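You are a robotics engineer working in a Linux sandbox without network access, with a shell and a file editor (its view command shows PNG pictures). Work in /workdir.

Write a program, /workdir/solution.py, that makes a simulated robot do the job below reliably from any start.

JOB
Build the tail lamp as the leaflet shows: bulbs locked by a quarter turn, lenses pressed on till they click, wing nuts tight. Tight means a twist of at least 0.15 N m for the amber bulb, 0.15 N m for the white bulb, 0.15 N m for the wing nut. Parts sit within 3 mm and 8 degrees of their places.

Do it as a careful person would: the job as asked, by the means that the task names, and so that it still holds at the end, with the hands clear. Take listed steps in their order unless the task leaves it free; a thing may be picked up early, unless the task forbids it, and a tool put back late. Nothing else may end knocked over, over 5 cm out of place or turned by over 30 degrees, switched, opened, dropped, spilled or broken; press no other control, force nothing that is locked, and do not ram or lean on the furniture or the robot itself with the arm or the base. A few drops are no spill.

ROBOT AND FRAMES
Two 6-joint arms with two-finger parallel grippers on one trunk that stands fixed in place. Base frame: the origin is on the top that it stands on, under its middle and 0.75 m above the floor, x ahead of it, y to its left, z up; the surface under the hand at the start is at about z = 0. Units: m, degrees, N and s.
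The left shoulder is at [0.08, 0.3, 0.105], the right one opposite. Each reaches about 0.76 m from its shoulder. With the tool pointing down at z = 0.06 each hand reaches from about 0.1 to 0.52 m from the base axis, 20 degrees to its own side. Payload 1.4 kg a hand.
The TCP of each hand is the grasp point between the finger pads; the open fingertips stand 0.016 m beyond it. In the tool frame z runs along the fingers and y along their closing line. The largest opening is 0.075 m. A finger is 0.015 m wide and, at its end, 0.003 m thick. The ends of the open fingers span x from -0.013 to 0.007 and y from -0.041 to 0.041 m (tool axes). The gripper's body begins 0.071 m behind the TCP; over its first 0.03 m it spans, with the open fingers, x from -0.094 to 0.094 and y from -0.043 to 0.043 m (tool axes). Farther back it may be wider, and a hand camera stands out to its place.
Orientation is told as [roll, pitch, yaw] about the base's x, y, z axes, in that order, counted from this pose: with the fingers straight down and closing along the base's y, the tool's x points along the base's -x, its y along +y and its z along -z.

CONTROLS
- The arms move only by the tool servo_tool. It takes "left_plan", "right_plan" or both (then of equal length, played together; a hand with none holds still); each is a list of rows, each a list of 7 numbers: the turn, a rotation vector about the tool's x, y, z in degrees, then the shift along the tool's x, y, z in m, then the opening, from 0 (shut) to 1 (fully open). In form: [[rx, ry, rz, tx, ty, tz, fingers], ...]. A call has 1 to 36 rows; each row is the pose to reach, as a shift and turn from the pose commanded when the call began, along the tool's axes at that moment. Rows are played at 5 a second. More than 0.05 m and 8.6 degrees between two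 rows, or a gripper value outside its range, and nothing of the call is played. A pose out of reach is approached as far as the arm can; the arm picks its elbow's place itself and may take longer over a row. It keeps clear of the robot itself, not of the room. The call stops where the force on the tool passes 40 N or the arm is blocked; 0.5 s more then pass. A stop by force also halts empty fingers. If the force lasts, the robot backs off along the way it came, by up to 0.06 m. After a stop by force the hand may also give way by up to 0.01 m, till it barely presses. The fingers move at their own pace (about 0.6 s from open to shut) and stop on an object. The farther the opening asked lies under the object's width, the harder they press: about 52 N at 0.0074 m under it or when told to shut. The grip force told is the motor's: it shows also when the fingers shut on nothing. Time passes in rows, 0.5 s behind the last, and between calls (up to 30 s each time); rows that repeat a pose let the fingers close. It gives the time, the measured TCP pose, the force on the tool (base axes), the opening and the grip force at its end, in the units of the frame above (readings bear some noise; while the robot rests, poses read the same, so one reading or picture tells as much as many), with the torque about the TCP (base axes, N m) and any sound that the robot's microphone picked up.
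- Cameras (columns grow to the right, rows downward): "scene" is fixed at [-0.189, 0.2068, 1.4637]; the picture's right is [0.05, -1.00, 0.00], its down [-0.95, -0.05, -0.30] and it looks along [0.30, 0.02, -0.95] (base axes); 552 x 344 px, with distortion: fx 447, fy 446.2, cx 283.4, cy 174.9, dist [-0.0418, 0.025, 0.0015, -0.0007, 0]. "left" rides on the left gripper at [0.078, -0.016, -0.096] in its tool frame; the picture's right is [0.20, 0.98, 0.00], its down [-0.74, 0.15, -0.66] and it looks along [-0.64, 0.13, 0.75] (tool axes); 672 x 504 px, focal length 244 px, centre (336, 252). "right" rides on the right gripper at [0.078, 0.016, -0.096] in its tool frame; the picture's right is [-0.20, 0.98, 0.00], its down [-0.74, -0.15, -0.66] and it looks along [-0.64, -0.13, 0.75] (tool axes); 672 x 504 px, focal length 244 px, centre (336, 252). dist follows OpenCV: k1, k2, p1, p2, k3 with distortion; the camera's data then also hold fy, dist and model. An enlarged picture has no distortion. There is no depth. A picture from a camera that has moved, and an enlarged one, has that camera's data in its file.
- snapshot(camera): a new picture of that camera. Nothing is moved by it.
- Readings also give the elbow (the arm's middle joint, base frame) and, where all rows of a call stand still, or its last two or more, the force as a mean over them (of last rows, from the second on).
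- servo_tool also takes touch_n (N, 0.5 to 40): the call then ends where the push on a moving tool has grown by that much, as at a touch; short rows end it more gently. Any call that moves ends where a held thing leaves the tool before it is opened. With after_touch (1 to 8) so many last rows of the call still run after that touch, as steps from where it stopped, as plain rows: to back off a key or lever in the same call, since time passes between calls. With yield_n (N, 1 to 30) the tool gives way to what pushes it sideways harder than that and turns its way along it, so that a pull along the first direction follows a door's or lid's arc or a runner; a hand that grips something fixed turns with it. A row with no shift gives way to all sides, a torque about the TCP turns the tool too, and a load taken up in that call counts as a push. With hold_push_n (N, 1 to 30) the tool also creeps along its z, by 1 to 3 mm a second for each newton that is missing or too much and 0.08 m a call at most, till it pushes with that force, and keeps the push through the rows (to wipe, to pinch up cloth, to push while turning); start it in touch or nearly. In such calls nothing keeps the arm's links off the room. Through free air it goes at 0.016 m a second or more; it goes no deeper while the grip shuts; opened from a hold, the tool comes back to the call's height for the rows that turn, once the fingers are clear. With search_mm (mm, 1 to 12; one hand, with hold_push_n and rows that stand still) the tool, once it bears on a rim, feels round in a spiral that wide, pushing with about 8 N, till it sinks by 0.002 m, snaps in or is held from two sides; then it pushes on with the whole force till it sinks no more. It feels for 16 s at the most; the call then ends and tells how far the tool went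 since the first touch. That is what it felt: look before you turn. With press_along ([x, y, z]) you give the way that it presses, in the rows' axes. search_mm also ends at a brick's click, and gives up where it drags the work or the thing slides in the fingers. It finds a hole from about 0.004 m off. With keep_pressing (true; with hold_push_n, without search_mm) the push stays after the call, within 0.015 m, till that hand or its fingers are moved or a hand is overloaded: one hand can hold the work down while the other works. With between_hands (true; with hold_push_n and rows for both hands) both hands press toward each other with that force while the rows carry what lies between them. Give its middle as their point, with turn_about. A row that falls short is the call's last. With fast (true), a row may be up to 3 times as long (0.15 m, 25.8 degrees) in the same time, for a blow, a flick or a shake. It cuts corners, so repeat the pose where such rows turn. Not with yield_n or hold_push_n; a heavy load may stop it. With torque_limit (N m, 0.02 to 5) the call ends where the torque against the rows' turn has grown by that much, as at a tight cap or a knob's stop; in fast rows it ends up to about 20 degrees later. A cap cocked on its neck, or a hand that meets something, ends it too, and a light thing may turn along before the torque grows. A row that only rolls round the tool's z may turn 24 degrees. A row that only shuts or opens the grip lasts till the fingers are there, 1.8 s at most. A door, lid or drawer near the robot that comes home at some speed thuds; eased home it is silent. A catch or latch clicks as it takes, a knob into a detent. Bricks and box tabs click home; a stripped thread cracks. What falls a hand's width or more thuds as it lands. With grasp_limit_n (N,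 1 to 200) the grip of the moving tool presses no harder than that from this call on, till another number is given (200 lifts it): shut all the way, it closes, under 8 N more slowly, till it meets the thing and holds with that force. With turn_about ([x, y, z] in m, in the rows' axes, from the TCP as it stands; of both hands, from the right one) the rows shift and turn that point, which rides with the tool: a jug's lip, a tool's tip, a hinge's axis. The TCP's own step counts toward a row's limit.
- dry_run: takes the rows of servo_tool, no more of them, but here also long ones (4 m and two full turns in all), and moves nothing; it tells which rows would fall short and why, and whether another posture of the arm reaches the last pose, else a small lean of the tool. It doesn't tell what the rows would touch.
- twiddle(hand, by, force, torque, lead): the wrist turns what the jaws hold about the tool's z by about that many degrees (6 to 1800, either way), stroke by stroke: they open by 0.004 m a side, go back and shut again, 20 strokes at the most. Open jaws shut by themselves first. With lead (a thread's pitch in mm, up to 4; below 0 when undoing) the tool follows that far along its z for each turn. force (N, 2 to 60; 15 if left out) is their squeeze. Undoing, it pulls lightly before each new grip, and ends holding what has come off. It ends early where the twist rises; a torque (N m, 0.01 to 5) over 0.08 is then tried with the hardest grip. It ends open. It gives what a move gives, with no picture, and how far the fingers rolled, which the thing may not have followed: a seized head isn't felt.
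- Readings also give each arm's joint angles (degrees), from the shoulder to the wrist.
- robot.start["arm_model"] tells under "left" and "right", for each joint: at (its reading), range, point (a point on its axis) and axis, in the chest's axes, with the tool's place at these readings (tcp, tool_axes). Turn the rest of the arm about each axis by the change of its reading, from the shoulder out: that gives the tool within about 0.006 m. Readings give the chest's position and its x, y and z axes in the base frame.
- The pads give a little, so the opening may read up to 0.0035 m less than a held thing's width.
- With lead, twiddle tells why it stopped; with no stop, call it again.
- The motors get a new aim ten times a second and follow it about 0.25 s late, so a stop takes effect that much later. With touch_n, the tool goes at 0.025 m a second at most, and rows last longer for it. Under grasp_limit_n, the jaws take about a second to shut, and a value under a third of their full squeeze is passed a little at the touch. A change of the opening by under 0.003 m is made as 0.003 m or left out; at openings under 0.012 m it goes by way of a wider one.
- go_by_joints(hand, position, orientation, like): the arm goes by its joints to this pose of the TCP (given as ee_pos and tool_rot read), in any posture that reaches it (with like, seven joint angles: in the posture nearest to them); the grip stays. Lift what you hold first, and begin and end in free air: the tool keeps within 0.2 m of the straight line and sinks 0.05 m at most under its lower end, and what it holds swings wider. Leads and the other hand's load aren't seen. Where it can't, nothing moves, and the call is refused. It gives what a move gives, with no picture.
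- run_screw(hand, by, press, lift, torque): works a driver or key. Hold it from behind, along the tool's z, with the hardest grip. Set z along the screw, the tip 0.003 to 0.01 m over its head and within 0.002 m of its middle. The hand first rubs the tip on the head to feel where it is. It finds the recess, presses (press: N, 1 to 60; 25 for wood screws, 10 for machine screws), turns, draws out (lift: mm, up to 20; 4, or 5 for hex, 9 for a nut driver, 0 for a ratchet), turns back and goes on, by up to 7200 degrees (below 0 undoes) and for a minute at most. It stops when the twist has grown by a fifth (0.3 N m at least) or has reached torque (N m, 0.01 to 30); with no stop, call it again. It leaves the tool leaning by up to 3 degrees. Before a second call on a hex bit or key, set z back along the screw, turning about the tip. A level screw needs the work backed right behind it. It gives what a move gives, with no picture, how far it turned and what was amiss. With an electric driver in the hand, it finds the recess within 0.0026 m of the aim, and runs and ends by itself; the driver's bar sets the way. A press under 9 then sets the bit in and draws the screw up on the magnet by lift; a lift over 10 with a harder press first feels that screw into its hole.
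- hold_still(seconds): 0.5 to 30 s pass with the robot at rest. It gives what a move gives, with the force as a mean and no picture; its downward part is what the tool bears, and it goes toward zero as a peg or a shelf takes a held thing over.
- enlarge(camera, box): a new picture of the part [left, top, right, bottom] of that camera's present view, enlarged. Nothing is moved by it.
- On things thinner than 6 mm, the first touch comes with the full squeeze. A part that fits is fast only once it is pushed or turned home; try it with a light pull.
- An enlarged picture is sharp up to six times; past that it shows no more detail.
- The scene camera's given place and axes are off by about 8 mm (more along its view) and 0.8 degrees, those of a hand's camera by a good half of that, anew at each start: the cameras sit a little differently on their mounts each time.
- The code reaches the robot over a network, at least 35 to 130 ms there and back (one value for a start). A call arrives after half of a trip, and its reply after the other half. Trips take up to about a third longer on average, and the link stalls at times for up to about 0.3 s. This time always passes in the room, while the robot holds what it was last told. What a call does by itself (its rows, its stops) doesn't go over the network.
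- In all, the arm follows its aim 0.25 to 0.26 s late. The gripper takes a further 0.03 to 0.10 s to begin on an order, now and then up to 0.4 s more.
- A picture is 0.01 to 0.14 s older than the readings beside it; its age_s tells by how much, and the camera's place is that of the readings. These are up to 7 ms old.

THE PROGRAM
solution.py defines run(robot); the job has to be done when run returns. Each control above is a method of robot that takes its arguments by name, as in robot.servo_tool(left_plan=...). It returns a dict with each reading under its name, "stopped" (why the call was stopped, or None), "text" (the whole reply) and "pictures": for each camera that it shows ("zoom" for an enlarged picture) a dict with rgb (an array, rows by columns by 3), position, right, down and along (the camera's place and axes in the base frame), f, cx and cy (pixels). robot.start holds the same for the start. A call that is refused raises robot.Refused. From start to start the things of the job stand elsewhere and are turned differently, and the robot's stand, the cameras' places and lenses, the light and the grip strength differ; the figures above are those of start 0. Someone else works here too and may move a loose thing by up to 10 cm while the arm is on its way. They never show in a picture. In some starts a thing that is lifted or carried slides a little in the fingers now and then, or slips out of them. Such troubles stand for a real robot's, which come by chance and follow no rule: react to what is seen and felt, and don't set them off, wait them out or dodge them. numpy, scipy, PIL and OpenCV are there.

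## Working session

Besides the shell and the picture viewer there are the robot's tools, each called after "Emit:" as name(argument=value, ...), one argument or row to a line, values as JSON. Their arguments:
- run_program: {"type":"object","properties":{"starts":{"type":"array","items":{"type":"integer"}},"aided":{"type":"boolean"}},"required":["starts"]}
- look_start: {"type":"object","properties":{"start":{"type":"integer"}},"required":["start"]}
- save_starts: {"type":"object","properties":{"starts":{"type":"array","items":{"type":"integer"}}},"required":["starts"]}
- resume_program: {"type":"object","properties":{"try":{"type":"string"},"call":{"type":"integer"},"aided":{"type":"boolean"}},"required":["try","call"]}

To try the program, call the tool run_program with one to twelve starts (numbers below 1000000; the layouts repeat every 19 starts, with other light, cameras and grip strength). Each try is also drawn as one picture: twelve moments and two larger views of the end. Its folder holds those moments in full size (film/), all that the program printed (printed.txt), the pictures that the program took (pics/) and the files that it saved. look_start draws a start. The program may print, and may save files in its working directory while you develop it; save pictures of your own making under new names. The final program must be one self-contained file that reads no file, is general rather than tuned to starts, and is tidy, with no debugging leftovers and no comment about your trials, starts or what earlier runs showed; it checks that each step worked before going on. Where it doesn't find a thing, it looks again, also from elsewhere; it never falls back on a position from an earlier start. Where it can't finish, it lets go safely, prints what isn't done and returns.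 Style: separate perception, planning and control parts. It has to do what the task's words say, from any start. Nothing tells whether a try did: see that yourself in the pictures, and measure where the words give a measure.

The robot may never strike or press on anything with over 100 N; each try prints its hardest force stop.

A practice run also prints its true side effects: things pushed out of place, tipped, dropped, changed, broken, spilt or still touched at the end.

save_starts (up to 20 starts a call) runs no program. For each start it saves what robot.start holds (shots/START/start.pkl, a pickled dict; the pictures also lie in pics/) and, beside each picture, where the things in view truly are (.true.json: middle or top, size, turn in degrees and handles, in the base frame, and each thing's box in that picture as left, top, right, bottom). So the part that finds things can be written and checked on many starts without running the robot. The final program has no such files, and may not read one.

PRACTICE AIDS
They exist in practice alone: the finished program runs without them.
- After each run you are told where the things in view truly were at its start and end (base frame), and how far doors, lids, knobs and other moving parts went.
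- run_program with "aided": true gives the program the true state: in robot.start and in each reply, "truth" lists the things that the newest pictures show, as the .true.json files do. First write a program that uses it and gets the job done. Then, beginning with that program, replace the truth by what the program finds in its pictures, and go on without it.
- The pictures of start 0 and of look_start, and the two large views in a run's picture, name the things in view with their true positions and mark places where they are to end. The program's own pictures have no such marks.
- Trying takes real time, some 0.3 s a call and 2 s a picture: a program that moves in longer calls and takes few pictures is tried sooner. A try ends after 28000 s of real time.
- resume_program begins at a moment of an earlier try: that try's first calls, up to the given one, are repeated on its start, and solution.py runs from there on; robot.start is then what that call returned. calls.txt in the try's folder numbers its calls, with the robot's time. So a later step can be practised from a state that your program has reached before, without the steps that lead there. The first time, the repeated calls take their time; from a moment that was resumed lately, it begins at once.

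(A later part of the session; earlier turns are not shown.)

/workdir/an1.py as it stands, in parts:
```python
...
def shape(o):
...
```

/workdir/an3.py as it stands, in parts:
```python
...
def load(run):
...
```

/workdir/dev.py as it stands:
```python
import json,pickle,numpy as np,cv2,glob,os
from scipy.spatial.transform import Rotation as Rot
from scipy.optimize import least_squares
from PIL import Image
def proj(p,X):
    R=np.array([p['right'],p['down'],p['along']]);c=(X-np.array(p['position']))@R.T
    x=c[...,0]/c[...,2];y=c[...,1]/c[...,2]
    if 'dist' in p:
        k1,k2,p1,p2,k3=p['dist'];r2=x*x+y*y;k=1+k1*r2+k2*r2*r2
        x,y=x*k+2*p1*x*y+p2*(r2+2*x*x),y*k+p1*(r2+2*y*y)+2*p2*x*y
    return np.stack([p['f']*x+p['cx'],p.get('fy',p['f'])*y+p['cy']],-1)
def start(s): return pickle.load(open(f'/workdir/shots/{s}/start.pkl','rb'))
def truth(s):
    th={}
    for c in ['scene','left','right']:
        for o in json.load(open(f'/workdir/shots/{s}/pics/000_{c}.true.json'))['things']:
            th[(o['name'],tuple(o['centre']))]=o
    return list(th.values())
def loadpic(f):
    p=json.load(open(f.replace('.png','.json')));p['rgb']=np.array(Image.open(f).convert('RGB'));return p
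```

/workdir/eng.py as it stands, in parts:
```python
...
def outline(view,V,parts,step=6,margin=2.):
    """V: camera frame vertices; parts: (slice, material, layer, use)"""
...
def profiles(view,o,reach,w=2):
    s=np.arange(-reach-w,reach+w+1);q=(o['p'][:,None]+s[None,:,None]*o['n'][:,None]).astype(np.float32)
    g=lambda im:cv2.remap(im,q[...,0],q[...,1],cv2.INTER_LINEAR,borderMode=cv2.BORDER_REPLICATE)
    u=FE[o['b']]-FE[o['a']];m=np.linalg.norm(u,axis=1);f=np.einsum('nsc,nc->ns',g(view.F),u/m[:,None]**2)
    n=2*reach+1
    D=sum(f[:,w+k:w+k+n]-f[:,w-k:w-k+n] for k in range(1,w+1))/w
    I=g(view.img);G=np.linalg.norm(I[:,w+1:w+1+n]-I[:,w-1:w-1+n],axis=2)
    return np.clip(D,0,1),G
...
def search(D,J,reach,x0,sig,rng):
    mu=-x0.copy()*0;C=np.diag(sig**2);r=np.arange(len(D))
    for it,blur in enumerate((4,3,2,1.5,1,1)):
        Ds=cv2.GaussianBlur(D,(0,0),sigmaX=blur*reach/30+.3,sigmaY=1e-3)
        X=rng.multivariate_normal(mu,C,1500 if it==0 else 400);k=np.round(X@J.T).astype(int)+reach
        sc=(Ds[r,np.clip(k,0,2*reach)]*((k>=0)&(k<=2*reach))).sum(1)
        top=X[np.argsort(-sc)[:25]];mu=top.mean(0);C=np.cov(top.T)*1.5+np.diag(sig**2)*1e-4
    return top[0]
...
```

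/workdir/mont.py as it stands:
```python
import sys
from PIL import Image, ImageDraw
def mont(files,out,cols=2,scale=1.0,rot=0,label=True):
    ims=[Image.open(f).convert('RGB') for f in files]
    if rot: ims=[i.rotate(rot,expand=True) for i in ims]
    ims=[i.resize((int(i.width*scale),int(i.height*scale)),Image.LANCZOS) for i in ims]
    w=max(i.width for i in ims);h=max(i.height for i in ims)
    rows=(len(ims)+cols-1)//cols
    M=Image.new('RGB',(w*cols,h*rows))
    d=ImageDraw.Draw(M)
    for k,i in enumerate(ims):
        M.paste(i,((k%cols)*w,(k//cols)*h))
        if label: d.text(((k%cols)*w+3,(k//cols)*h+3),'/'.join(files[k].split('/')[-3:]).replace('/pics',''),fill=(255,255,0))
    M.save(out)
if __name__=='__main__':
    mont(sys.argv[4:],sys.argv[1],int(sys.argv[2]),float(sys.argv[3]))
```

View /workdir/tmp/a.png

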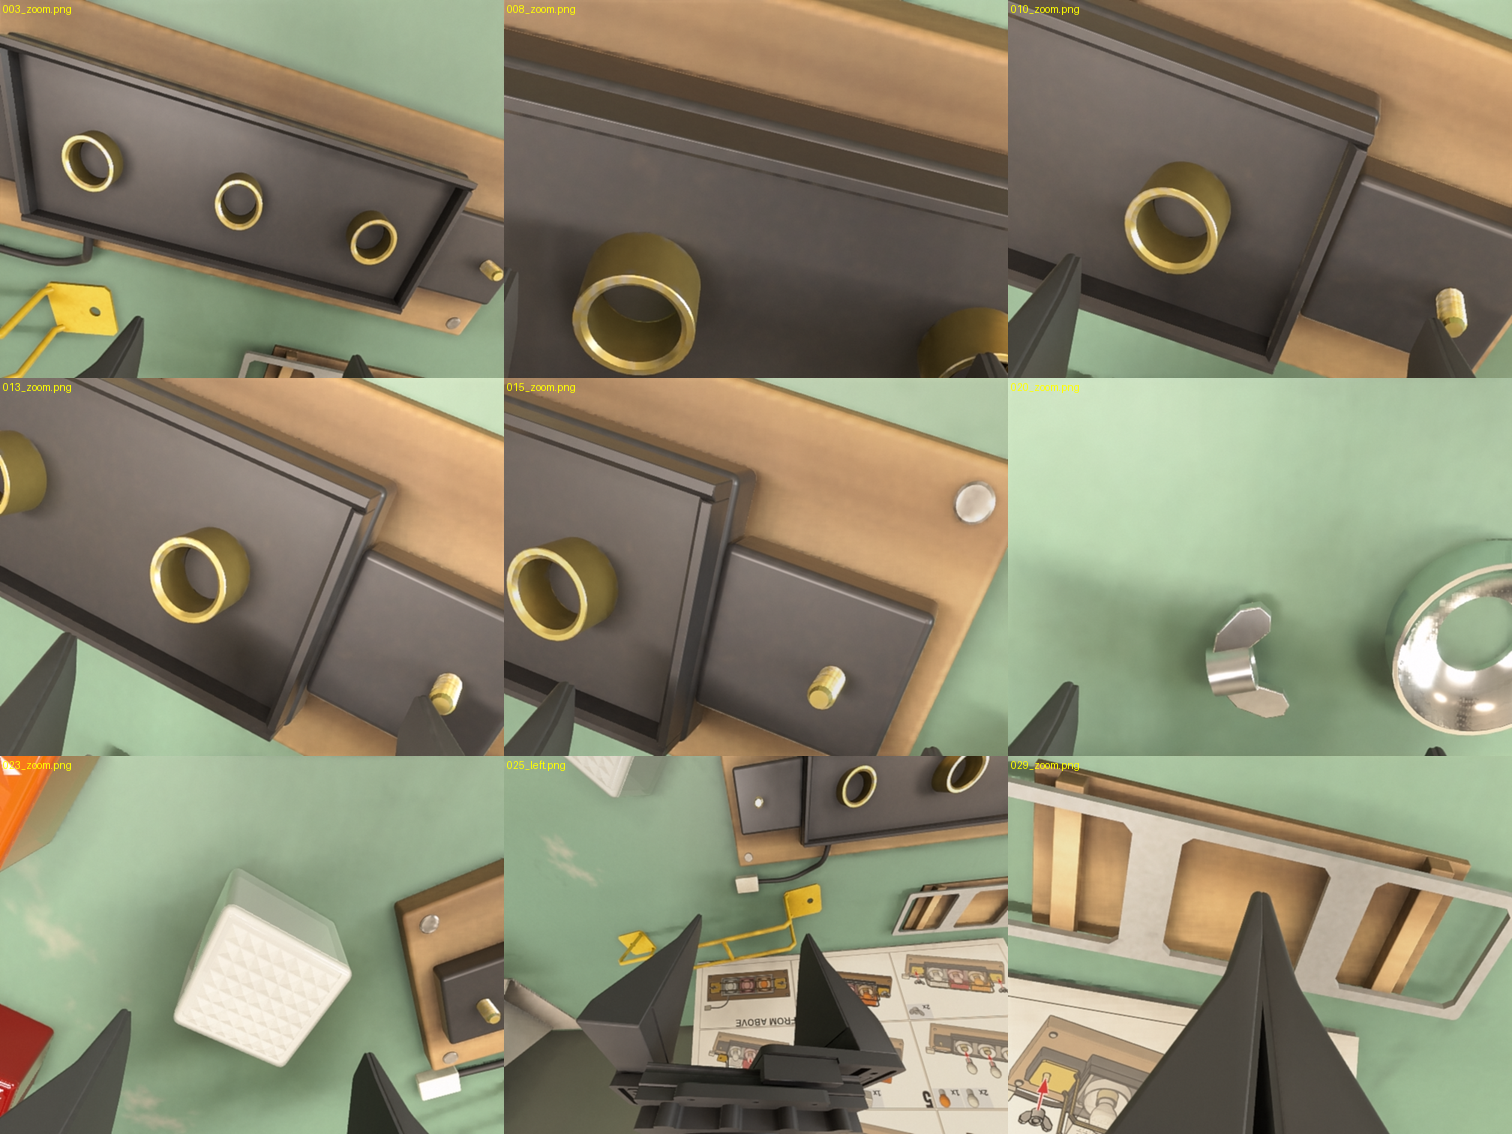

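```bash
mkdir -p /workdir/src; cd /workdir; cat > src/a_geometry.py <<'EOF'
"""Builds the tail lamp of the leaflet with two soft arms and their hand cameras.

The file has five parts: geometry and models, perception, planning, control and the job's steps.
Lengths are in metres and angles in radians; a pose is a 4 x 4 matrix.
"""
import heapq
import itertools
from dataclasses import dataclass, field

import cv2
import numpy as np
from scipy.spatial.transform import Rotation

# ======================================================================================
# Geometry
# ======================================================================================

MM = 1e-3
DEG = np.pi / 180
EX, EY, EZ = np.eye(3)
TOOL_DOWN = np.diag([-1.0, 1.0, -1.0])
SIDES = ("left", "right")


class Trouble(Exception):
    """A step did not work out."""


def pose(position=(0, 0, 0), axes=None):
    T = np.eye(4)
    T[:3, 3] = position
    if axes is not None:
        T[:3, :3] = axes
    return T


def rot(vector):
    return cv2.Rodrigues(np.asarray(vector, float))[0]


def rotvec(axes):
    return Rotation.from_matrix(axes[..., :3, :3]).as_rotvec()


def flat(x, y, yaw=0.0, z=0.0):
    return pose((x, y, z), rot(EZ * yaw))


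def yaw_of(T):
    return np.arctan2(T[1, 0], T[0, 0])


def inv(T):
    return pose(-T[:3, :3].T @ T[:3, 3], T[:3, :3].T)


def apply(T, points):
    return np.asarray(points) @ T[:3, :3].T + T[:3, 3]


def shifted(T, shift):
    return pose(T[:3, 3] + shift, T[:3, :3])


def nudged(T, step):
    """T turned about its own origin by step[:3] and shifted by step[3:], both in the outer axes."""
    return pose(T[:3, 3] + step[3:], rot(step[:3]) @ T[:3, :3])


def difference(goal, T):
    """The step that nudges T to goal."""
    return np.r_[rotvec(goal[:3, :3] @ T[:3, :3].T), goal[:3, 3] - T[:3, 3]]


def norm(vector):
    return np.linalg.norm(vector, axis=-1)


def unit(vector):
    return vector / norm(vector)[..., None]


def wrap(angle, period=2 * np.pi):
    return (angle + period / 2) % period - period / 2


def tilt_of(T):
    return np.arccos(np.clip(T[2, 2], -1, 1))


def axis_turns(axis, angles):
    """Rotation matrices about the x, y or z axis (0, 1, 2) for an array of angles."""
    i, j = (axis + 1) % 3, (axis + 2) % 3
    R = np.zeros(np.shape(angles) + (3, 3))
    R[..., axis, axis] = 1
    R[..., i, i] = R[..., j, j] = np.cos(angles)
    R[..., j, i] = np.sin(angles)
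    R[..., i, j] = -R[..., j, i]
    return R
EOF
cat > src/b_kinematics.py <<'EOF'


# ======================================================================================
# The arms' kinematics
# ======================================================================================

SHOULDER = np.array([0.02, 0.0, 0.105])
UPPER_ARM = np.array([0.0, 0.0, 0.264])
FOREARM = np.array([0.245, 0.0, 0.06])
WRIST = np.array([0.0, 0.0, -0.074])
TOOL = np.array([0.044, 0.0, 0.1662])
JOINT_LOW = np.array([-148, -88, 2, -88, -88, -118]) * DEG
JOINT_HIGH = np.array([148, 118, 175, 88, 88, 118]) * DEG
JOINT_SIGN = {"left": np.array([-1, 1, 1, 1, 1, -1]), "right": np.array([1, 1, 1, 1, -1, 1])}
JOINT_ZERO = np.array([0, 0, 0, 0, 90, 0])
MOUNT = {
    "left": pose((0.0781, -0.0164, -0.096), rot(EZ * -11.7 * DEG) @ rot(EY * -41.05 * DEG) @ rot(EZ * 90 * DEG)),
    "right": pose((0.0781, 0.016, -0.0955), rot(EZ * 11.7 * DEG) @ rot(EY * -41.05 * DEG) @ rot(EZ * 90 * DEG)),
}


def chain(q):
    """Tool poses, joint points and joint axes for joint angles q (..., 6), in the frame of the arm's foot."""
    q = np.asarray(q, float)
    swing = axis_turns(2, q[..., 0])
    upper = swing @ axis_turns(1, q[..., 1])
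    fore = upper @ axis_turns(1, q[..., 2] - np.pi / 2)
    hand = fore @ axis_turns(1, q[..., 3] - np.pi / 2)
    tool = hand @ axis_turns(0, q[..., 4]) @ TOOL_DOWN @ axis_turns(2, q[..., 5])
    shoulder = swing @ SHOULDER
    elbow = shoulder + upper @ UPPER_ARM
    bend = elbow + fore @ FOREARM
    wrist = bend + hand @ WRIST
    T = np.zeros(q.shape[:-1] + (4, 4))
    T[..., :3, :3], T[..., :3, 3], T[..., 3, 3] = tool, wrist + tool @ TOOL, 1
    across = swing[..., 1]
    points = np.stack([0 * shoulder, shoulder, elbow, bend, wrist, wrist], -2)
    axes = np.stack([swing[..., 2], across, across, across, hand[..., 0], tool[..., 2]], -2)
    return T, points, axes


def solve_chain(T):
    """Joint angles (..., 6) for tool poses in the frame of the arm's foot; NaN where too far."""
    wrist = T[..., :3, 3] - T[..., :3, :3] @ TOOL
    swing = np.arctan2(wrist[..., 1], wrist[..., 0])
    M = axis_turns(2, -swing) @ T[..., :3, :3] @ TOOL_DOWN
    pitch = np.arctan2(M[..., 0, 2], M[..., 2, 2])
    lean = -np.arcsin(np.clip(M[..., 1, 2], -1, 1))
    roll = -np.arctan2(M[..., 1, 0], M[..., 1, 1])
    r = norm(wrist[..., :2]) - SHOULDER[0] - WRIST[2] * np.sin(pitch)
    z = wrist[..., 2] - SHOULDER[2] - WRIST[2] * np.cos(pitch)
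    a, b = UPPER_ARM[2], norm(FOREARM)
    cosine = (r * r + z * z - a * a - b * b) / (2 * a * b)
    fold = np.arccos(np.where(np.abs(cosine) < 1, cosine, np.nan))
    shoulder = np.arctan2(r, z) - np.arctan2(b * np.sin(fold), a + b * np.cos(fold))
    elbow = fold + np.arctan2(FOREARM[2], FOREARM[0])
    return np.stack([swing, shoulder, elbow, pitch + np.pi - shoulder - elbow, lean, roll], -1)


def joint_room(q):
    """How far joint angles are from the nearest end of a range; negative beyond it or out of reach."""
    return np.nan_to_num(np.minimum(q - JOINT_LOW, JOINT_HIGH - q).min(-1), nan=-1.0)


def jacobian(q, point=None):
    """Turn and shift (6 x 6) of a point riding with the tool per radian of each joint, in the foot's frame."""
    T, points, axes = chain(q)
    at = T[:3, 3] if point is None else apply(T, point)
    return np.vstack([axes.T, np.cross(axes, at - points).T])
EOF
cat > t1.py <<'EOF'
exec(open('src/a_geometry.py').read());exec(open('src/b_kinematics.py').read())
import pickle,glob
np.set_printoptions(precision=3,suppress=True,linewidth=150)
print(MOUNT['left'],MOUNT['right'])
for s in range(18):
    st=pickle.load(open(f'shots/{s}/start.pkl','rb'));print(st['chest position'],np.ravel(st['chest axes'])[[1,2,5]],st['arm_model']['left']['point'][0],end=';')
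print(st['arm_model']['right'])
for run in('004_start1','004_start4','004_start17'):
  L=pickle.load(open(f'runs/{run}/log.pkl','rb'))
  for h in SIDES:
    E=[];C=[];Q=[]
    foot=flat(.06,.3 if h=='left' else -.3)
    for d in L:
        if 'pic' in d and d['cam']==h:
            q=(np.array(d[h+'_joint angles'])[[0,1,3,4,5,6]]-JOINT_ZERO)*JOINT_SIGN[h]*DEG
            T=foot@chain(q)[0];assert np.allclose(solve_chain(chain(q)[0]),q)
            Te=pose(d[h+'_ee_pos'],Rotation.from_euler('xyz',d[h+'_tool_rot'],degrees=True).as_matrix()@TOOL_DOWN)
            p=d['pic'];Tc=pose(p['position'],np.array([p['right'],p['down'],p['along']]).T)
            E.append(difference(Te,T));C.append(difference(Tc,T@MOUNT[h]));Q.append(difference(Tc,Te@MOUNT[h]))
    k=[57.3]*3+[1e3]*3
    print(run,h,'ee-fk',np.mean(E,0)*k,np.std(E,0)*k);print('   cam-fk',np.mean(C,0)*k,np.std(C,0)*k);print('   cam-ee',np.std(Q,0)*k)
EOF
python3 t1.py
```

```text
[[ 0.203 -0.738 -0.643  0.078]
 [ 0.979  0.153  0.133 -0.016]
 [ 0.    -0.657  0.754 -0.096]
 [ 0.     0.     0.     1.   ]] [[-0.203 -0.738 -0.643  0.078]
 [ 0.979 -0.153 -0.133  0.016]
 [ 0.    -0.657  0.754 -0.096]
 [ 0.     0.     0.     1.   ]]
[-0.0002, -0.0002, 0.105] [0. 0. 0.] [0.06, 0.3, -0.0409];[-0.0001, 0.0002, 0.105] [0. 0. 0.] [0.06, 0.3, -0.0409];[0.0, -0.0001, 0.1049] [0. 0. 0.] [0.06, 0.3, -0.0409];[0.0001, 0.0, 0.105] [0. 0. 0.] [0.06, 0.3, -0.0409];[0.0, 0.0002, 0.1051] [0. 0. 0.] [0.06, 0.3, -0.0409];[0.0001, -0.0, 0.1048] [0. 0. 0.] [0.06, 0.3, -0.0409];[-0.0, -0.0, 0.105] [0. 0. 0.] [0.06, 0.3, -0.0409];[-0.0, -0.0001, 0.1051] [0. 0. 0.] [0.06, 0.3, -0.0409];[-0.0001, 0.0001, 0.1051] [0. 0. 0.] [0.06, 0.3, -0.0409];[-0.0001, 0.0001, 0.1049] [0. 0. 0.] [0.06, 0.3, -0.0409];[-0.0, 0.0001, 0.1051] [0. 0. 0.] [0.06, 0.3, -0.0409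];[-0.0001, 0.0002, 0.1052] [0. 0. 0.] [0.06, 0.3, -0.0409];[-0.0, 0.0001, 0.105] [0. 0. 0.] [0.06, 0.3, -0.0409];[-0.0001, 0.0001, 0.1048] [0. 0. 0.] [0.06, 0.3, -0.0409];[-0.0001, -0.0, 0.1049] [0. 0. 0.] [0.06, 0.3, -0.0409];[-0.0, 0.0, 0.105] [0. 0. 0.] [0.06, 0.3, -0.0409];[-0.0, -0.0, 0.105] [0. 0. 0.] [0.06, 0.3, -0.0409];[-0.0, -0.0002, 0.1049] [0. 0. 0.] [0.06, 0.3, -0.0409];{'at': [0.57, 25.82, 0.0, 73.84, 81.51, 89.06, 0.89], 'range': [[-148.0, 173.0], [-88.0, 118.0], [0.0, 0.0], [2.0, 175.0], [-88.0, 88.0], [2.0, 178.0], [-118.0, 118.0]], 'point': [[0.06, -0.3, -0.0409], [0.08, -0.2998, 0.0], [0.08, -0.2998, 0.0], [0.195, -0.2986, 0.2377], [0.4466, -0.2961, 0.2557], [0.4846, -0.2958, 0.1809], [0.4443, -0.2956, 0.1464]], 'axis': [[0.0, 0.0, 1.0], [-0.0099, 1.0, 0.0], [0.0, 0.0, 0.0], [-0.0099, 1.0, 0.0], [-0.0099, 1.0, 0.0], [-0.9997, -0.0099, 0.0204], [-0.0206, 0.0162, -0.9997]], 'slides': [False, False, False, False, False, False, False], 'tcp': [0.3977, -0.2932, 0.0164], 'tool_axes': [[-0.9998, 0.0055, 0.0207], [0.0059, 0.9999, 0.0161], [-0.0206, 0.0162, -0.9997]]}
004_start1 left ee-fk [ 0.013  0.027  0.    -0.006  0.008 -0.033] [0.057 0.058 0.051 0.191 0.173 0.246]
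   cam-fk [ 0.03   0.124  0.013  1.215  0.726 -0.169] [0.046 0.043 0.041 0.274 0.193 0.194]
   cam-ee [0.031 0.03  0.025 0.223 0.211 0.142]
004_start1 right ee-fk [ 0.006 -0.002 -0.004 -0.048 -0.017  0.011] [0.043 0.045 0.046 0.213 0.159 0.223]
   cam-fk [ 0.028  0.111 -0.006  1.236 -0.003 -0.407] [0.04  0.036 0.043 0.308 0.249 0.23 ]
   cam-ee [0.031 0.029 0.03  0.273 0.275 0.168]
004_start4 left ee-fk [ 0.007 -0.001  0.004 -0.003 -0.016 -0.048] [0.046 0.054 0.046 0.233 0.231 0.173]
   cam-fk [ 0.037  0.065  0.03   0.166 -0.974 -0.056] [0.031 0.048 0.037 0.209 0.217 0.168]
   cam-ee [0.029 0.027 0.021 0.282 0.21  0.161]
004_start4 right ee-fk [-0.013  0.006  0.017 -0.025 -0.025 -0.177] [0.048 0.06  0.057 0.309 0.216 0.291]
   cam-fk [ 0.016  0.084  0.019 -0.376 -1.331 -0.296] [0.044 0.049 0.045 0.318 0.211 0.27 ]
   cam-ee [0.023 0.037 0.033 0.334 0.228 0.173]
004_start17 left ee-fk [-0.007 -0.018 -0.013  0.024 -0.079 -0.071] [0.062 0.059 0.036 0.256 0.208 0.283]
   cam-fk [-0.056 -0.015  0.025 -0.901  0.177 -0.029] [0.049 0.044 0.04  0.273 0.237 0.208]
   cam-ee [0.037 0.03  0.029 0.28  0.166 0.185]
004_start17 right ee-fk [-0.     0.002 -0.018 -0.015 -0.075 -0.021] [0.044 0.051 0.051 0.218 0.203 0.21 ]
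   cam-fk [-0.049 -0.004  0.007 -1.173  0.266  0.007] [0.044 0.04  0.042 0.281 0.321 0.226]
   cam-ee [0.024 0.028 0.028 0.292 0.311 0.173]
```

```bash
cd /workdir/runs/005_start12/pics; python3 /workdir/mont.py /workdir/tmp/a.png 3 0.8 024_left.png 031_left.png 038_left.png 025_zoom.png 032_zoom.png 039_zoom.png; cat 025_zoom.json
```

```text
{"position": [0.288, 0.0976, 0.2249], "right": [-0.9854, 0.1698, 0.0177], "down": [0.1399, 0.7437, 0.6537], "along": [0.0979, 0.6467, -0.7565], "f": 820.2, "cx": 336.0, "cy": 275.5, "age_s": 0.03}
```

View /workdir/tmp/a.png

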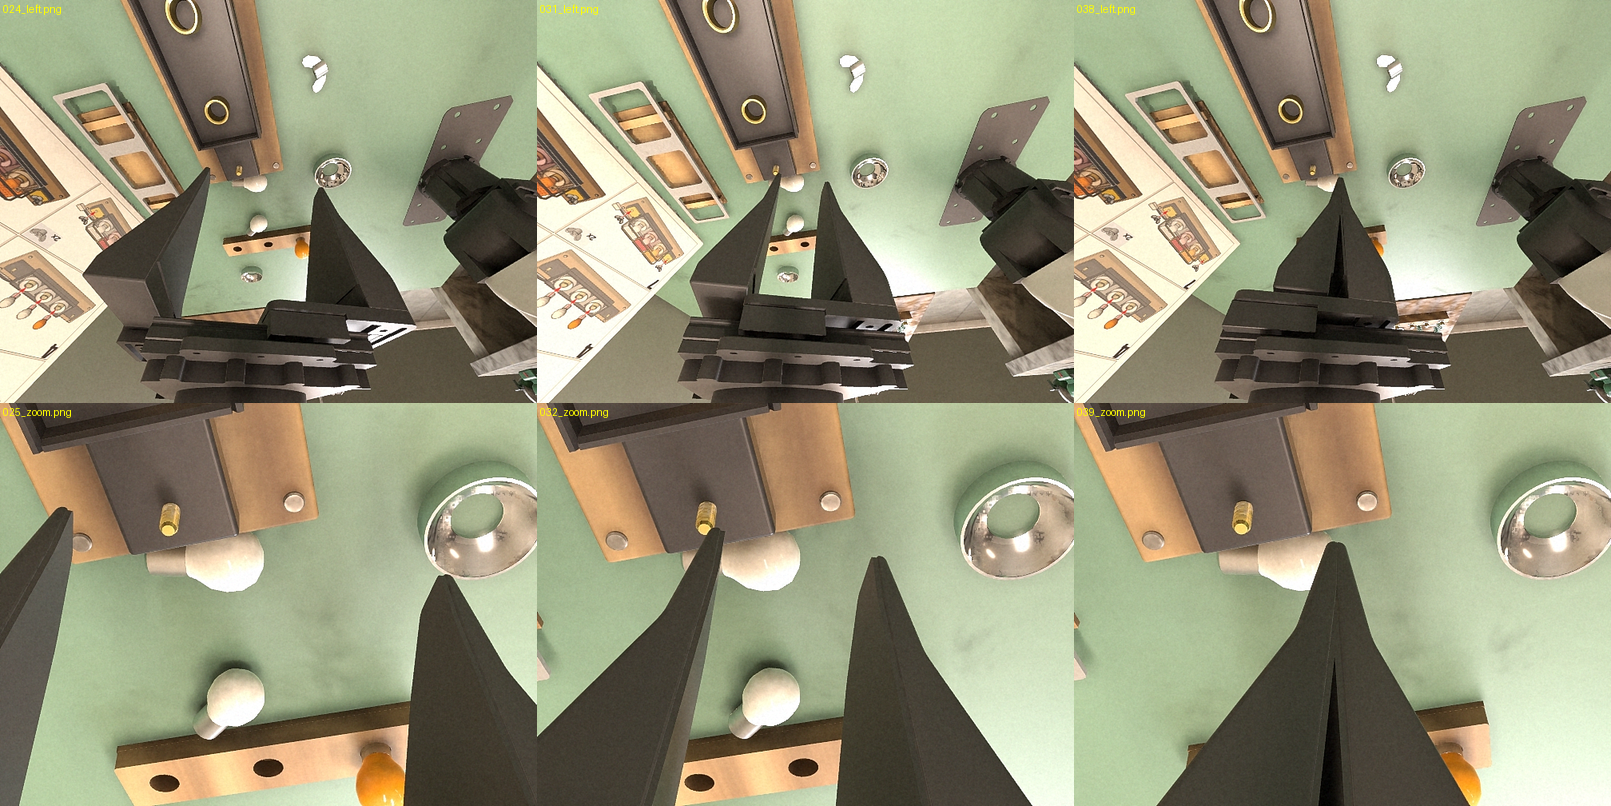

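```bash
cd /workdir; sed -n 1,16p an5.py; python3 -c "
import pickle;print({k:round(float(v)*1e3,2) for k,v in pickle.load(open('tmp/S.pkl','rb')).items()})"; ls runs/006_start12/pics/*.png | head -30; python3 mont.py tmp/a.png 2 1 shots/3/pics/000_scene.png shots/6/pics/000_scene.png shots/2/pics/000_scene.png shots/11/pics/000_scene.png
```

```text
from dev import *
from eng import *
exec(open('exp/base.py').read());exec(open('exp/kin.py').read())
out=pickle.load(open('tmp/cal.pkl','rb'))
def grav(K,q):
    p,R,P,A=K.fk(q,True)
    c=[((P[1]+P[2])/2,1.3,2),((P[2]+P[3])/2,.9,3),(P[4],.45,4),(P[5],.4,5),(p+R@[-.04,0,-.09],.7,6)]
    return np.array([sum(m*np.cross(x-P[i],[0,0,-9.81])@A[i] for x,m,l in c if l>i) for i in range(6)])
if __name__=='__main__':
 for mode in range(5):
  print('mode',mode)
  for (run,h),(am,rows) in out.items():
    K=Kin({'arm_model':am},h);M=np.mean([inv(pose(r['p'],r['R']))@r['Tr'] for r in rows],0);M[:3,:3]=Rot.from_matrix(M[:3,:3]).as_matrix()
    for r in rows:
        Tt=r['Tr']@inv(M);r['q2']=K.ik(Tt[:3,3],Tt[:3,:3],r['q']);r['g']=grav(K,r['q2'])
    def err(x):
{'hx': -125.24, 'hy': -115.2, 'bx': 47.36, 'by': 149.34, 'bz': 17.64, 'tx': 32.01, 'ty': 94.0, 'tz': 41.4, 'fl': 31.11, 'lx': 32.01, 'lz': 41.4, 'ex': 19.38, 'ey': 141.33, 'ez': 31.31, 'sp': 62.19, 'sr': 9.32, 'sz': 42.61, 'dy': 125.95, 'dz': 44.18, 'dr': 2.64}
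runs/006_start12/pics/000_left.png
runs/006_start12/pics/000_right.png
runs/006_start12/pics/000_scene.png
runs/006_start12/pics/006_right.png
runs/006_start12/pics/007_zoom.png
runs/006_start12/pics/008_zoom.png
runs/006_start12/pics/011_right.png
runs/006_start12/pics/012_zoom.png
runs/006_start12/pics/013_zoom.png
runs/006_start12/pics/015_right.png
runs/006_start12/pics/016_zoom.png
runs/006_start12/pics/017_zoom.png
runs/006_start12/pics/020_right.png
runs/006_start12/pics/021_zoom.png
runs/006_start12/pics/022_zoom.png
runs/006_start12/pics/024_right.png
runs/006_start12/pics/025_zoom.png
runs/006_start12/pics/026_zoom.png
```

View /workdir/tmp/a.png

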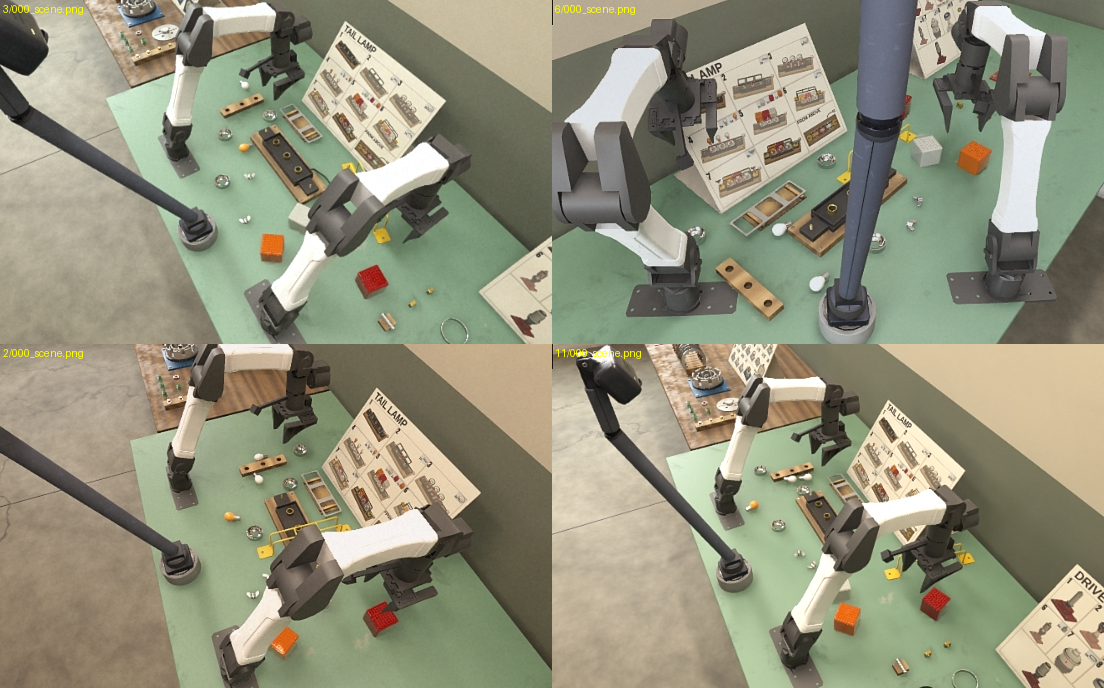

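```bash
cd /workdir; cat > src/c_solids.py <<'EOF'


# ======================================================================================
# Solids: convex pieces for the pictures, blocks and balls for keeping clear
# ======================================================================================

COLOURS = {
    "table": (125, 160, 125), "wood": (175, 130, 85), "dark": (72, 66, 66), "brass": (125, 100, 40),
    "yellow": (235, 190, 50), "white": (230, 225, 210), "amber": (230, 125, 25), "red": (160, 25, 25),
    "rubber": (175, 172, 165), "steel": (190, 185, 175), "finger": (58, 56, 54), "paper": (235, 222, 200),
    "frosted": (160, 180, 155), "unknown": (128, 128, 128),
}
MATERIAL = {name: index for index, name in enumerate(COLOURS)}


class Solid:
    """The convex hull of some points. Only the outlines of traced solids are sought in pictures."""

    def __init__(self, points, material, traced=True):
        hull = ConvexHull(points)
        self.points = np.asarray(points, float)
        self.planes = np.unique(np.round(hull.equations, 6), axis=0).astype(np.float32)
        self.centre = (self.points.min(0) + self.points.max(0)) / 2
        self.radius = norm(self.points - self.centre).max()
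        self.material, self.traced = MATERIAL[material], traced

    def depth_along(self, origin, rays):
        """Where each ray enters the solid, in lengths of the ray; infinite for a miss."""
        height = self.planes[:, :3] @ origin + self.planes[:, 3]
        slope = rays @ self.planes[:, :3].T
        at = -height / np.where(np.abs(slope) < 1e-9, 1e-9, slope)
        enter = np.where(slope <= -1e-9, at, -np.inf).max(1)
        leave = np.where(slope > -1e-9, at, np.inf).min(1)
        return np.where((enter < leave) & (enter > 0), enter, np.inf)


def prism(outline, low, high):
    return np.array([(x, y, z) for z in (low, high) for x, y in outline])


def slab(half_x, half_y, low, high, x=0.0, y=0.0, corner=0.0):
    turns = np.array([0, 30, 60, 90] if corner else [0]) * DEG
    return prism([(x + i * (half_x - corner + corner * np.cos(a)), y + j * (half_y - corner + corner * np.sin(a)))
                  for i in (-1, 1) for j in (-1, 1) for a in turns], low, high)


def lathe(profile, x=0.0, y=0.0, sides=24):
    """Rings of (radius, height) round an upright axis."""
    turns = np.arange(sides) * 2 * np.pi / sides
    ring = np.c_[np.cos(turns), np.sin(turns)] * (1 + (np.pi / sides) ** 2 / 3)
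    return np.vstack([np.c_[ring * radius + (x, y), np.full(sides, z)] for radius, z in profile])


def frame_along(start, end):
    """A pose at start whose z points to end."""
    z = unit(np.subtract(end, start, dtype=float))
    x = unit(np.cross(EY if abs(z[1]) < 0.9 else EZ, z))
    return pose(start, np.c_[x, np.cross(z, x), z])


def rod(start, end, radius):
    length = norm(np.subtract(end, start))
    return apply(frame_along(start, end), lathe([(radius, 0), (radius, length)], sides=10))


@dataclass
class Block:
    """A box whose upright edges may be rounded, as far as to a cylinder."""
    pose: np.ndarray
    half: tuple
    corner: float = 0.0

    def placed(self, T):
        return Block(T @ self.pose, self.half, self.corner)

    def distance(self, points):
        beyond = np.abs((points - self.pose[:3, 3]) @ self.pose[:3, :3]) - self.half
        x, y = beyond[..., 0] + self.corner, beyond[..., 1] + self.corner
        aside = np.hypot(np.maximum(x, 0), np.maximum(y, 0)) + np.minimum(np.maximum(x, y), 0) - self.corner
        above = beyond[..., 2]
        return np.hypot(np.maximum(aside, 0), np.maximum(above, 0)) + np.minimum(np.maximum(aside, above), 0)


def block(half_x, half_y, low, high, x=0.0, y=0.0, corner=0.0):
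    return Block(pose((x, y, (low + high) / 2)), (half_x, half_y, (high - low) / 2), corner)


def post(radius, low, high, x=0.0, y=0.0):
    return block(radius, radius, low, high, x, y, radius)


def beam(start, end, radius):
    half = norm(np.subtract(end, start)) / 2
    return Block(frame_along(start, end) @ pose(EZ * half), (radius, radius, half + radius / 2), radius)


def beads(start, end, radius, pitch):
    """Balls (x, y, z, radius) in a row."""
    count = int(np.ceil(norm(np.subtract(end, start)) / pitch)) + 1
    return np.c_[np.linspace(start, end, count), np.full(count, radius)]
EOF
sed -i 's/^from scipy.spatial.transform import Rotation/from scipy.spatial import ConvexHull\nfrom scipy.spatial.transform import Rotation/' src/a_geometry.py
cat > src/e_outline.py <<'EOF'


# ======================================================================================
# Perception: fitting the outlines of solids to pictures
# ======================================================================================

def shade(rgb):
    """Colour measures whose differences hardly depend on exposure or colour cast."""
    log = np.log(np.asarray(rgb, np.float32) + 12)
    return np.stack([2 * (log[..., 0] - log[..., 1]), log[..., 2] - log[..., 1], 0.35 * log[..., 1]], -1)


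SHADES = shade(list(COLOURS.values()))


class View:
    """A picture, the pose of its camera (x right, y down, z along) and the gripper's solids in it."""

    def __init__(self, picture, camera, gripper=()):
        self.rgb = np.asarray(picture["rgb"], np.float32)
        self.focal = picture["f"]
        self.centre = np.array([picture["cx"], picture["cy"]], float) - 0.5
        self.size = np.array(self.rgb.shape[1::-1])
        self.shades = shade(self.rgb)
        self.pose = camera
        self.gripper = gripper

    def project(self, points):
        """Pixels and depths of points."""
        local = (points - self.pose[:3, 3]) @ self.pose[:3, :3]
        return local[..., :2] / np.maximum(local[..., 2:], 0.005) * self.focal + self.centre, local[..., 2]

    def rays(self, pixels):
        """Directions of pixels, scaled to a depth of one."""
        slope = (np.asarray(pixels, float) - self.centre) / self.focal
        return slope @ self.pose[:3, :2].T + self.pose[:3, 2]

    def on_level(self, pixels, height=0.0):
        rays = self.rays(pixels)
        return self.pose[:3, 3] + rays * ((height - self.pose[2, 3]) / np.minimum(rays[..., 2:], -1e-3))

    def contains(self, pixels, margin=0):
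        return ((pixels >= margin) & (pixels <= self.size - 1 - margin)).all(-1)

    def near_things(self):
        return [(self.pose @ T, solids) for T, solids in self.gripper]

    def cast(self, pixels, scene):
        """Depth, material and place in the scene's list of what each pixel shows first."""
        rays, origin = self.rays(pixels), self.pose[:3, 3]
        down = rays[:, 2] < -0.05
        depth = np.where(down, -origin[2] / np.minimum(rays[:, 2], -0.05), 10.0)
        material = np.where(down, MATERIAL["table"], MATERIAL["unknown"])
        owner = np.full(len(rays), -1)
        square = (rays * rays).sum(1)
        for index, (T, solids) in enumerate(scene):
            start, local = (origin - T[:3, 3]) @ T[:3, :3], rays @ T[:3, :3]
            for solid in solids:
                to = solid.centre - start
                near = np.flatnonzero(to @ to - (local @ to) ** 2 / square < solid.radius ** 2)
                if len(near):
                    found = solid.depth_along(start, local[near])
                    first = found < depth[near] + (owner[near] < 0) * 0.02
                    hit = near[first]
                    depth[hit], material[hit], owner[hit] = found[first], solid.material, index
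        return depth, material, owner

    def cover(self, scene, grow=0):
        """The pixels that the scene's solids cover."""
        mask = np.zeros(self.rgb.shape[:2], np.uint8)
        for T, solids in scene:
            for solid in solids:
                pixels, depth = self.project(apply(T, solid.points))
                if depth.max() > 0.01:
                    hull = cv2.convexHull(np.clip(pixels, -2e4, 2e4).astype(np.float32))
                    cv2.fillConvexPoly(mask, np.round(hull).astype(np.int32), 1)
        if grow:
            mask = cv2.dilate(mask, cv2.getStructuringElement(cv2.MORPH_ELLIPSE, (2 * grow + 1,) * 2))
        return mask > 0

    def sample(self, image, pixels):
        at = pixels.astype(np.float32)
        return cv2.remap(image, at[..., 0], at[..., 1], cv2.INTER_LINEAR, borderMode=cv2.BORDER_REPLICATE)


class Outline:
    """Points on the visible outline of a body, with the change of colour expected across each."""

    MARGIN = 1.5

    def __init__(self, view, T, solids, scene, spacing):
        self.view = view
        pieces = [self.round_solid(view, T, solid, index, spacing) for index, solid in enumerate(solids)
                  if solid.traced]
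        table = np.vstack([np.zeros((0, 13))] + pieces)
        table = table[view.contains(table[:, 3:5], 4)]
        everything = [(T, solids)] + list(scene) + view.near_things()
        across = self.MARGIN * table[:, 5:7]
        depth, material, owner = view.cast(np.vstack([table[:, 3:5] - across, table[:, 3:5] + across]), everything)
        count = len(table)
        inside, outside = material[:count], material[count:]
        contrast = SHADES[outside] - SHADES[inside]
        keep = ((owner[:count] == 0) & (inside == table[:, 8]) & (depth[:count] > table[:, 7] - 0.012)
                & (depth[count:] > table[:, 7] - 0.004) & (outside != MATERIAL["unknown"]) & (norm(contrast) > 0.15))
        table, contrast = table[keep], contrast[keep]
        self.points, self.pixels, self.normals, self.depths = table[:, :3], table[:, 3:5], table[:, 5:7], table[:, 7]
        self.solid, self.corners, self.share = table[:, 9].astype(int), table[:, 10:12].astype(int), table[:, 12]
        self.change = (contrast / norm(contrast)[:, None] ** 2).astype(np.float32)

    @staticmethod
    def round_solid(view, T, solid, index, spacing):
        points = apply(T, solid.points)
        pixels, depth = view.project(points)
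        if depth.min() < 0.01 or (pixels.max(0) < 0).any() or (pixels.min(0) > view.size).any():
            return np.zeros((0, 13))
        start = cv2.convexHull(pixels.astype(np.float32), returnPoints=False)[:, 0]
        end = np.roll(start, -1)
        edge = pixels[end] - pixels[start]
        length = np.maximum(norm(edge), 1e-6)
        run = np.r_[0, np.cumsum(length)]
        along = np.arange(spacing / 2, run[-1], spacing)
        on = np.searchsorted(run, along) - 1
        a, b, share = start[on], end[on], (along - run[on]) / length[on]
        at = pixels[a] + share[:, None] * edge[on]
        share = share * depth[a] / (share * depth[a] + (1 - share) * depth[b])
        return np.c_[points[a] + share[:, None] * (points[b] - points[a]), at,
                     edge[on][:, ::-1] * (1, -1) / length[on, None], depth[a] + share * (depth[b] - depth[a]),
                     np.tile((solid.material, index), (len(on), 1)), a, b, share]

    def pull(self):
        """Pixels that each point moves outward per metre that it is shifted along x, y and z."""
        view = self.view
        inward = -(self.normals * (self.pixels - view.centre)).sum(1) / view.focal
        return np.c_[self.normals, inward] @ view.pose[:3, :3].T * (view.focal / self.depths)[:, None]

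    def jacobian(self, pivot):
        pull = self.pull()
        return np.c_[np.cross(self.points - pivot, pull), pull]

    def profiles(self, reach):
        """Across each point: how well the colour changes as expected, and how sharp an edge there is."""
        width = 2 * reach + 1
        steps = np.arange(-reach - 2, reach + 3)
        pixels = self.pixels[:, None] + steps[None, :, None] * self.normals[:, None]
        level = np.einsum("nsc,nc->ns", self.view.sample(self.view.shades, pixels), self.change)
        match = (level[:, 3:3 + width] - level[:, 1:1 + width] + level[:, 4:] - level[:, :width]) / 2
        rgb = self.view.sample(self.view.rgb, pixels)
        return np.clip(match, 0, 1), norm(rgb[:, 3:3 + width] - rgb[:, 1:1 + width])

    def edges(self, reach):
        """How far outside each point the picture has its edge, and how far that edge can be trusted."""
        match, sharp = self.profiles(reach)
        steps, rows = np.arange(-reach, reach + 1), np.arange(len(match))
        best = np.clip((match * np.sqrt(sharp) * np.exp(-0.5 * (steps / reach) ** 2)).argmax(1), 2, 2 * reach - 2)
        best += np.stack([sharp[rows, best + k] for k in (-1, 0, 1)], 1).argmax(1) - 1
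        before, peak, after = (sharp[rows, best + k] for k in (-1, 0, 1))
        between = np.clip(0.5 * (before - after) / np.minimum(before - 2 * peak + after, -1e-3), -1, 1)
        found = match[rows, best]
        return steps[best] + between, np.clip(2.5 * found, 0, 1) * (found > 0.15)


@dataclass
class Fit:
    """A fitted pose, the step that led to it and what the pictures tell about that step."""
    pose: np.ndarray
    step: np.ndarray
    information: np.ndarray = field(default_factory=lambda: np.zeros((6, 6)))
    count: int = 0
    score: float = 0.0


def coarse_shift(match, jacobian, reach, spread, random):
    """The parameters that lay the outline on most matching edges, by a narrowing random search."""
    mean, covariance = np.zeros(jacobian.shape[1]), np.eye(jacobian.shape[1]) * spread ** 2
    rows = np.arange(len(match))
    for draws, blur in ((1200, 4), (300, 3), (300, 2), (300, 1.5), (300, 1), (300, 1)):
        soft = cv2.GaussianBlur(match, (0, 0), sigmaX=blur * reach / 30 + 0.3, sigmaY=1e-3)
        soft = np.pad(soft, ((0, 0), (1, 1)))
        trials = random.multivariate_normal(mean, covariance, draws)
        trials[0] = mean
        at = np.clip(np.round(trials @ jacobian.T).astype(int) + reach + 1, 0, 2 * reach + 2)
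        best = trials[np.argsort(-soft[rows, at].sum(1))[:25]]
        mean, covariance = best.mean(0), np.atleast_2d(np.cov(best.T)) * 1.5 + np.eye(len(mean)) * spread ** 2 * 1e-4
    return best[0]


def freedom(turn, shift, axes=np.eye(3)):
    """The steps (6 x n) that a fit may take: how far it may turn about and shift along the given axes."""
    sizes = np.r_[np.broadcast_to(turn, 3), np.broadcast_to(shift, 3)]
    return (np.kron(np.eye(2), axes) * sizes)[:, sizes > 0]


def fit_outline(views, T, solids, scene, steps, reaches, pivot=None):
    """Moves a body from the pose T, within the given steps about the pivot, till its outline fits the views."""
    pivot = T[:3, 3] if pivot is None else pivot
    random = np.random.default_rng(0)
    x = np.zeros(steps.shape[1])

    def moved():
        return nudged(pose(pivot), steps @ x) @ pose(-pivot) @ T

    for reach in reaches:
        outlines = [Outline(view, moved(), solids, scene, 7 if reach > 8 else 4) for view in views]
        outlines = [outline for outline in outlines if len(outline.points)]
        if sum(len(outline.points) for outline in outlines) < 8:
            return Fit(moved(), steps @ x)
        full = np.vstack([outline.jacobian(pivot + (steps @ x)[3:]) for outline in outlines])
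        J = full @ steps
        if reach > 8:
            match = np.vstack([outline.profiles(reach)[0] for outline in outlines])
            x += coarse_shift(match, J, reach, reach / reaches[0], random)
            continue
        offset, trust = np.hstack([outline.edges(reach) for outline in outlines])
        change = np.zeros(len(x))
        for scale in (2.5, 1.5, 1.0, 1.0):
            weight = trust / (1 + ((offset - J @ change) / scale) ** 2) ** 2
            change = np.linalg.solve((J.T * weight) @ J + np.eye(len(x)), (J.T * weight) @ offset - x)
        x += change
    good = (trust > 0.3) & (np.abs(offset - J @ change) < 1.5)
    return Fit(moved(), steps @ x, (full.T * weight) @ full, len(good), good.mean())
EOF
cd runs/006_start12/pics; python3 /workdir/mont.py /workdir/tmp/a.png 3 0.7 006_right.png 007_zoom.png 012_zoom.png 016_zoom.png 021_zoom.png 025_zoom.png
```

```text
(no output)
```

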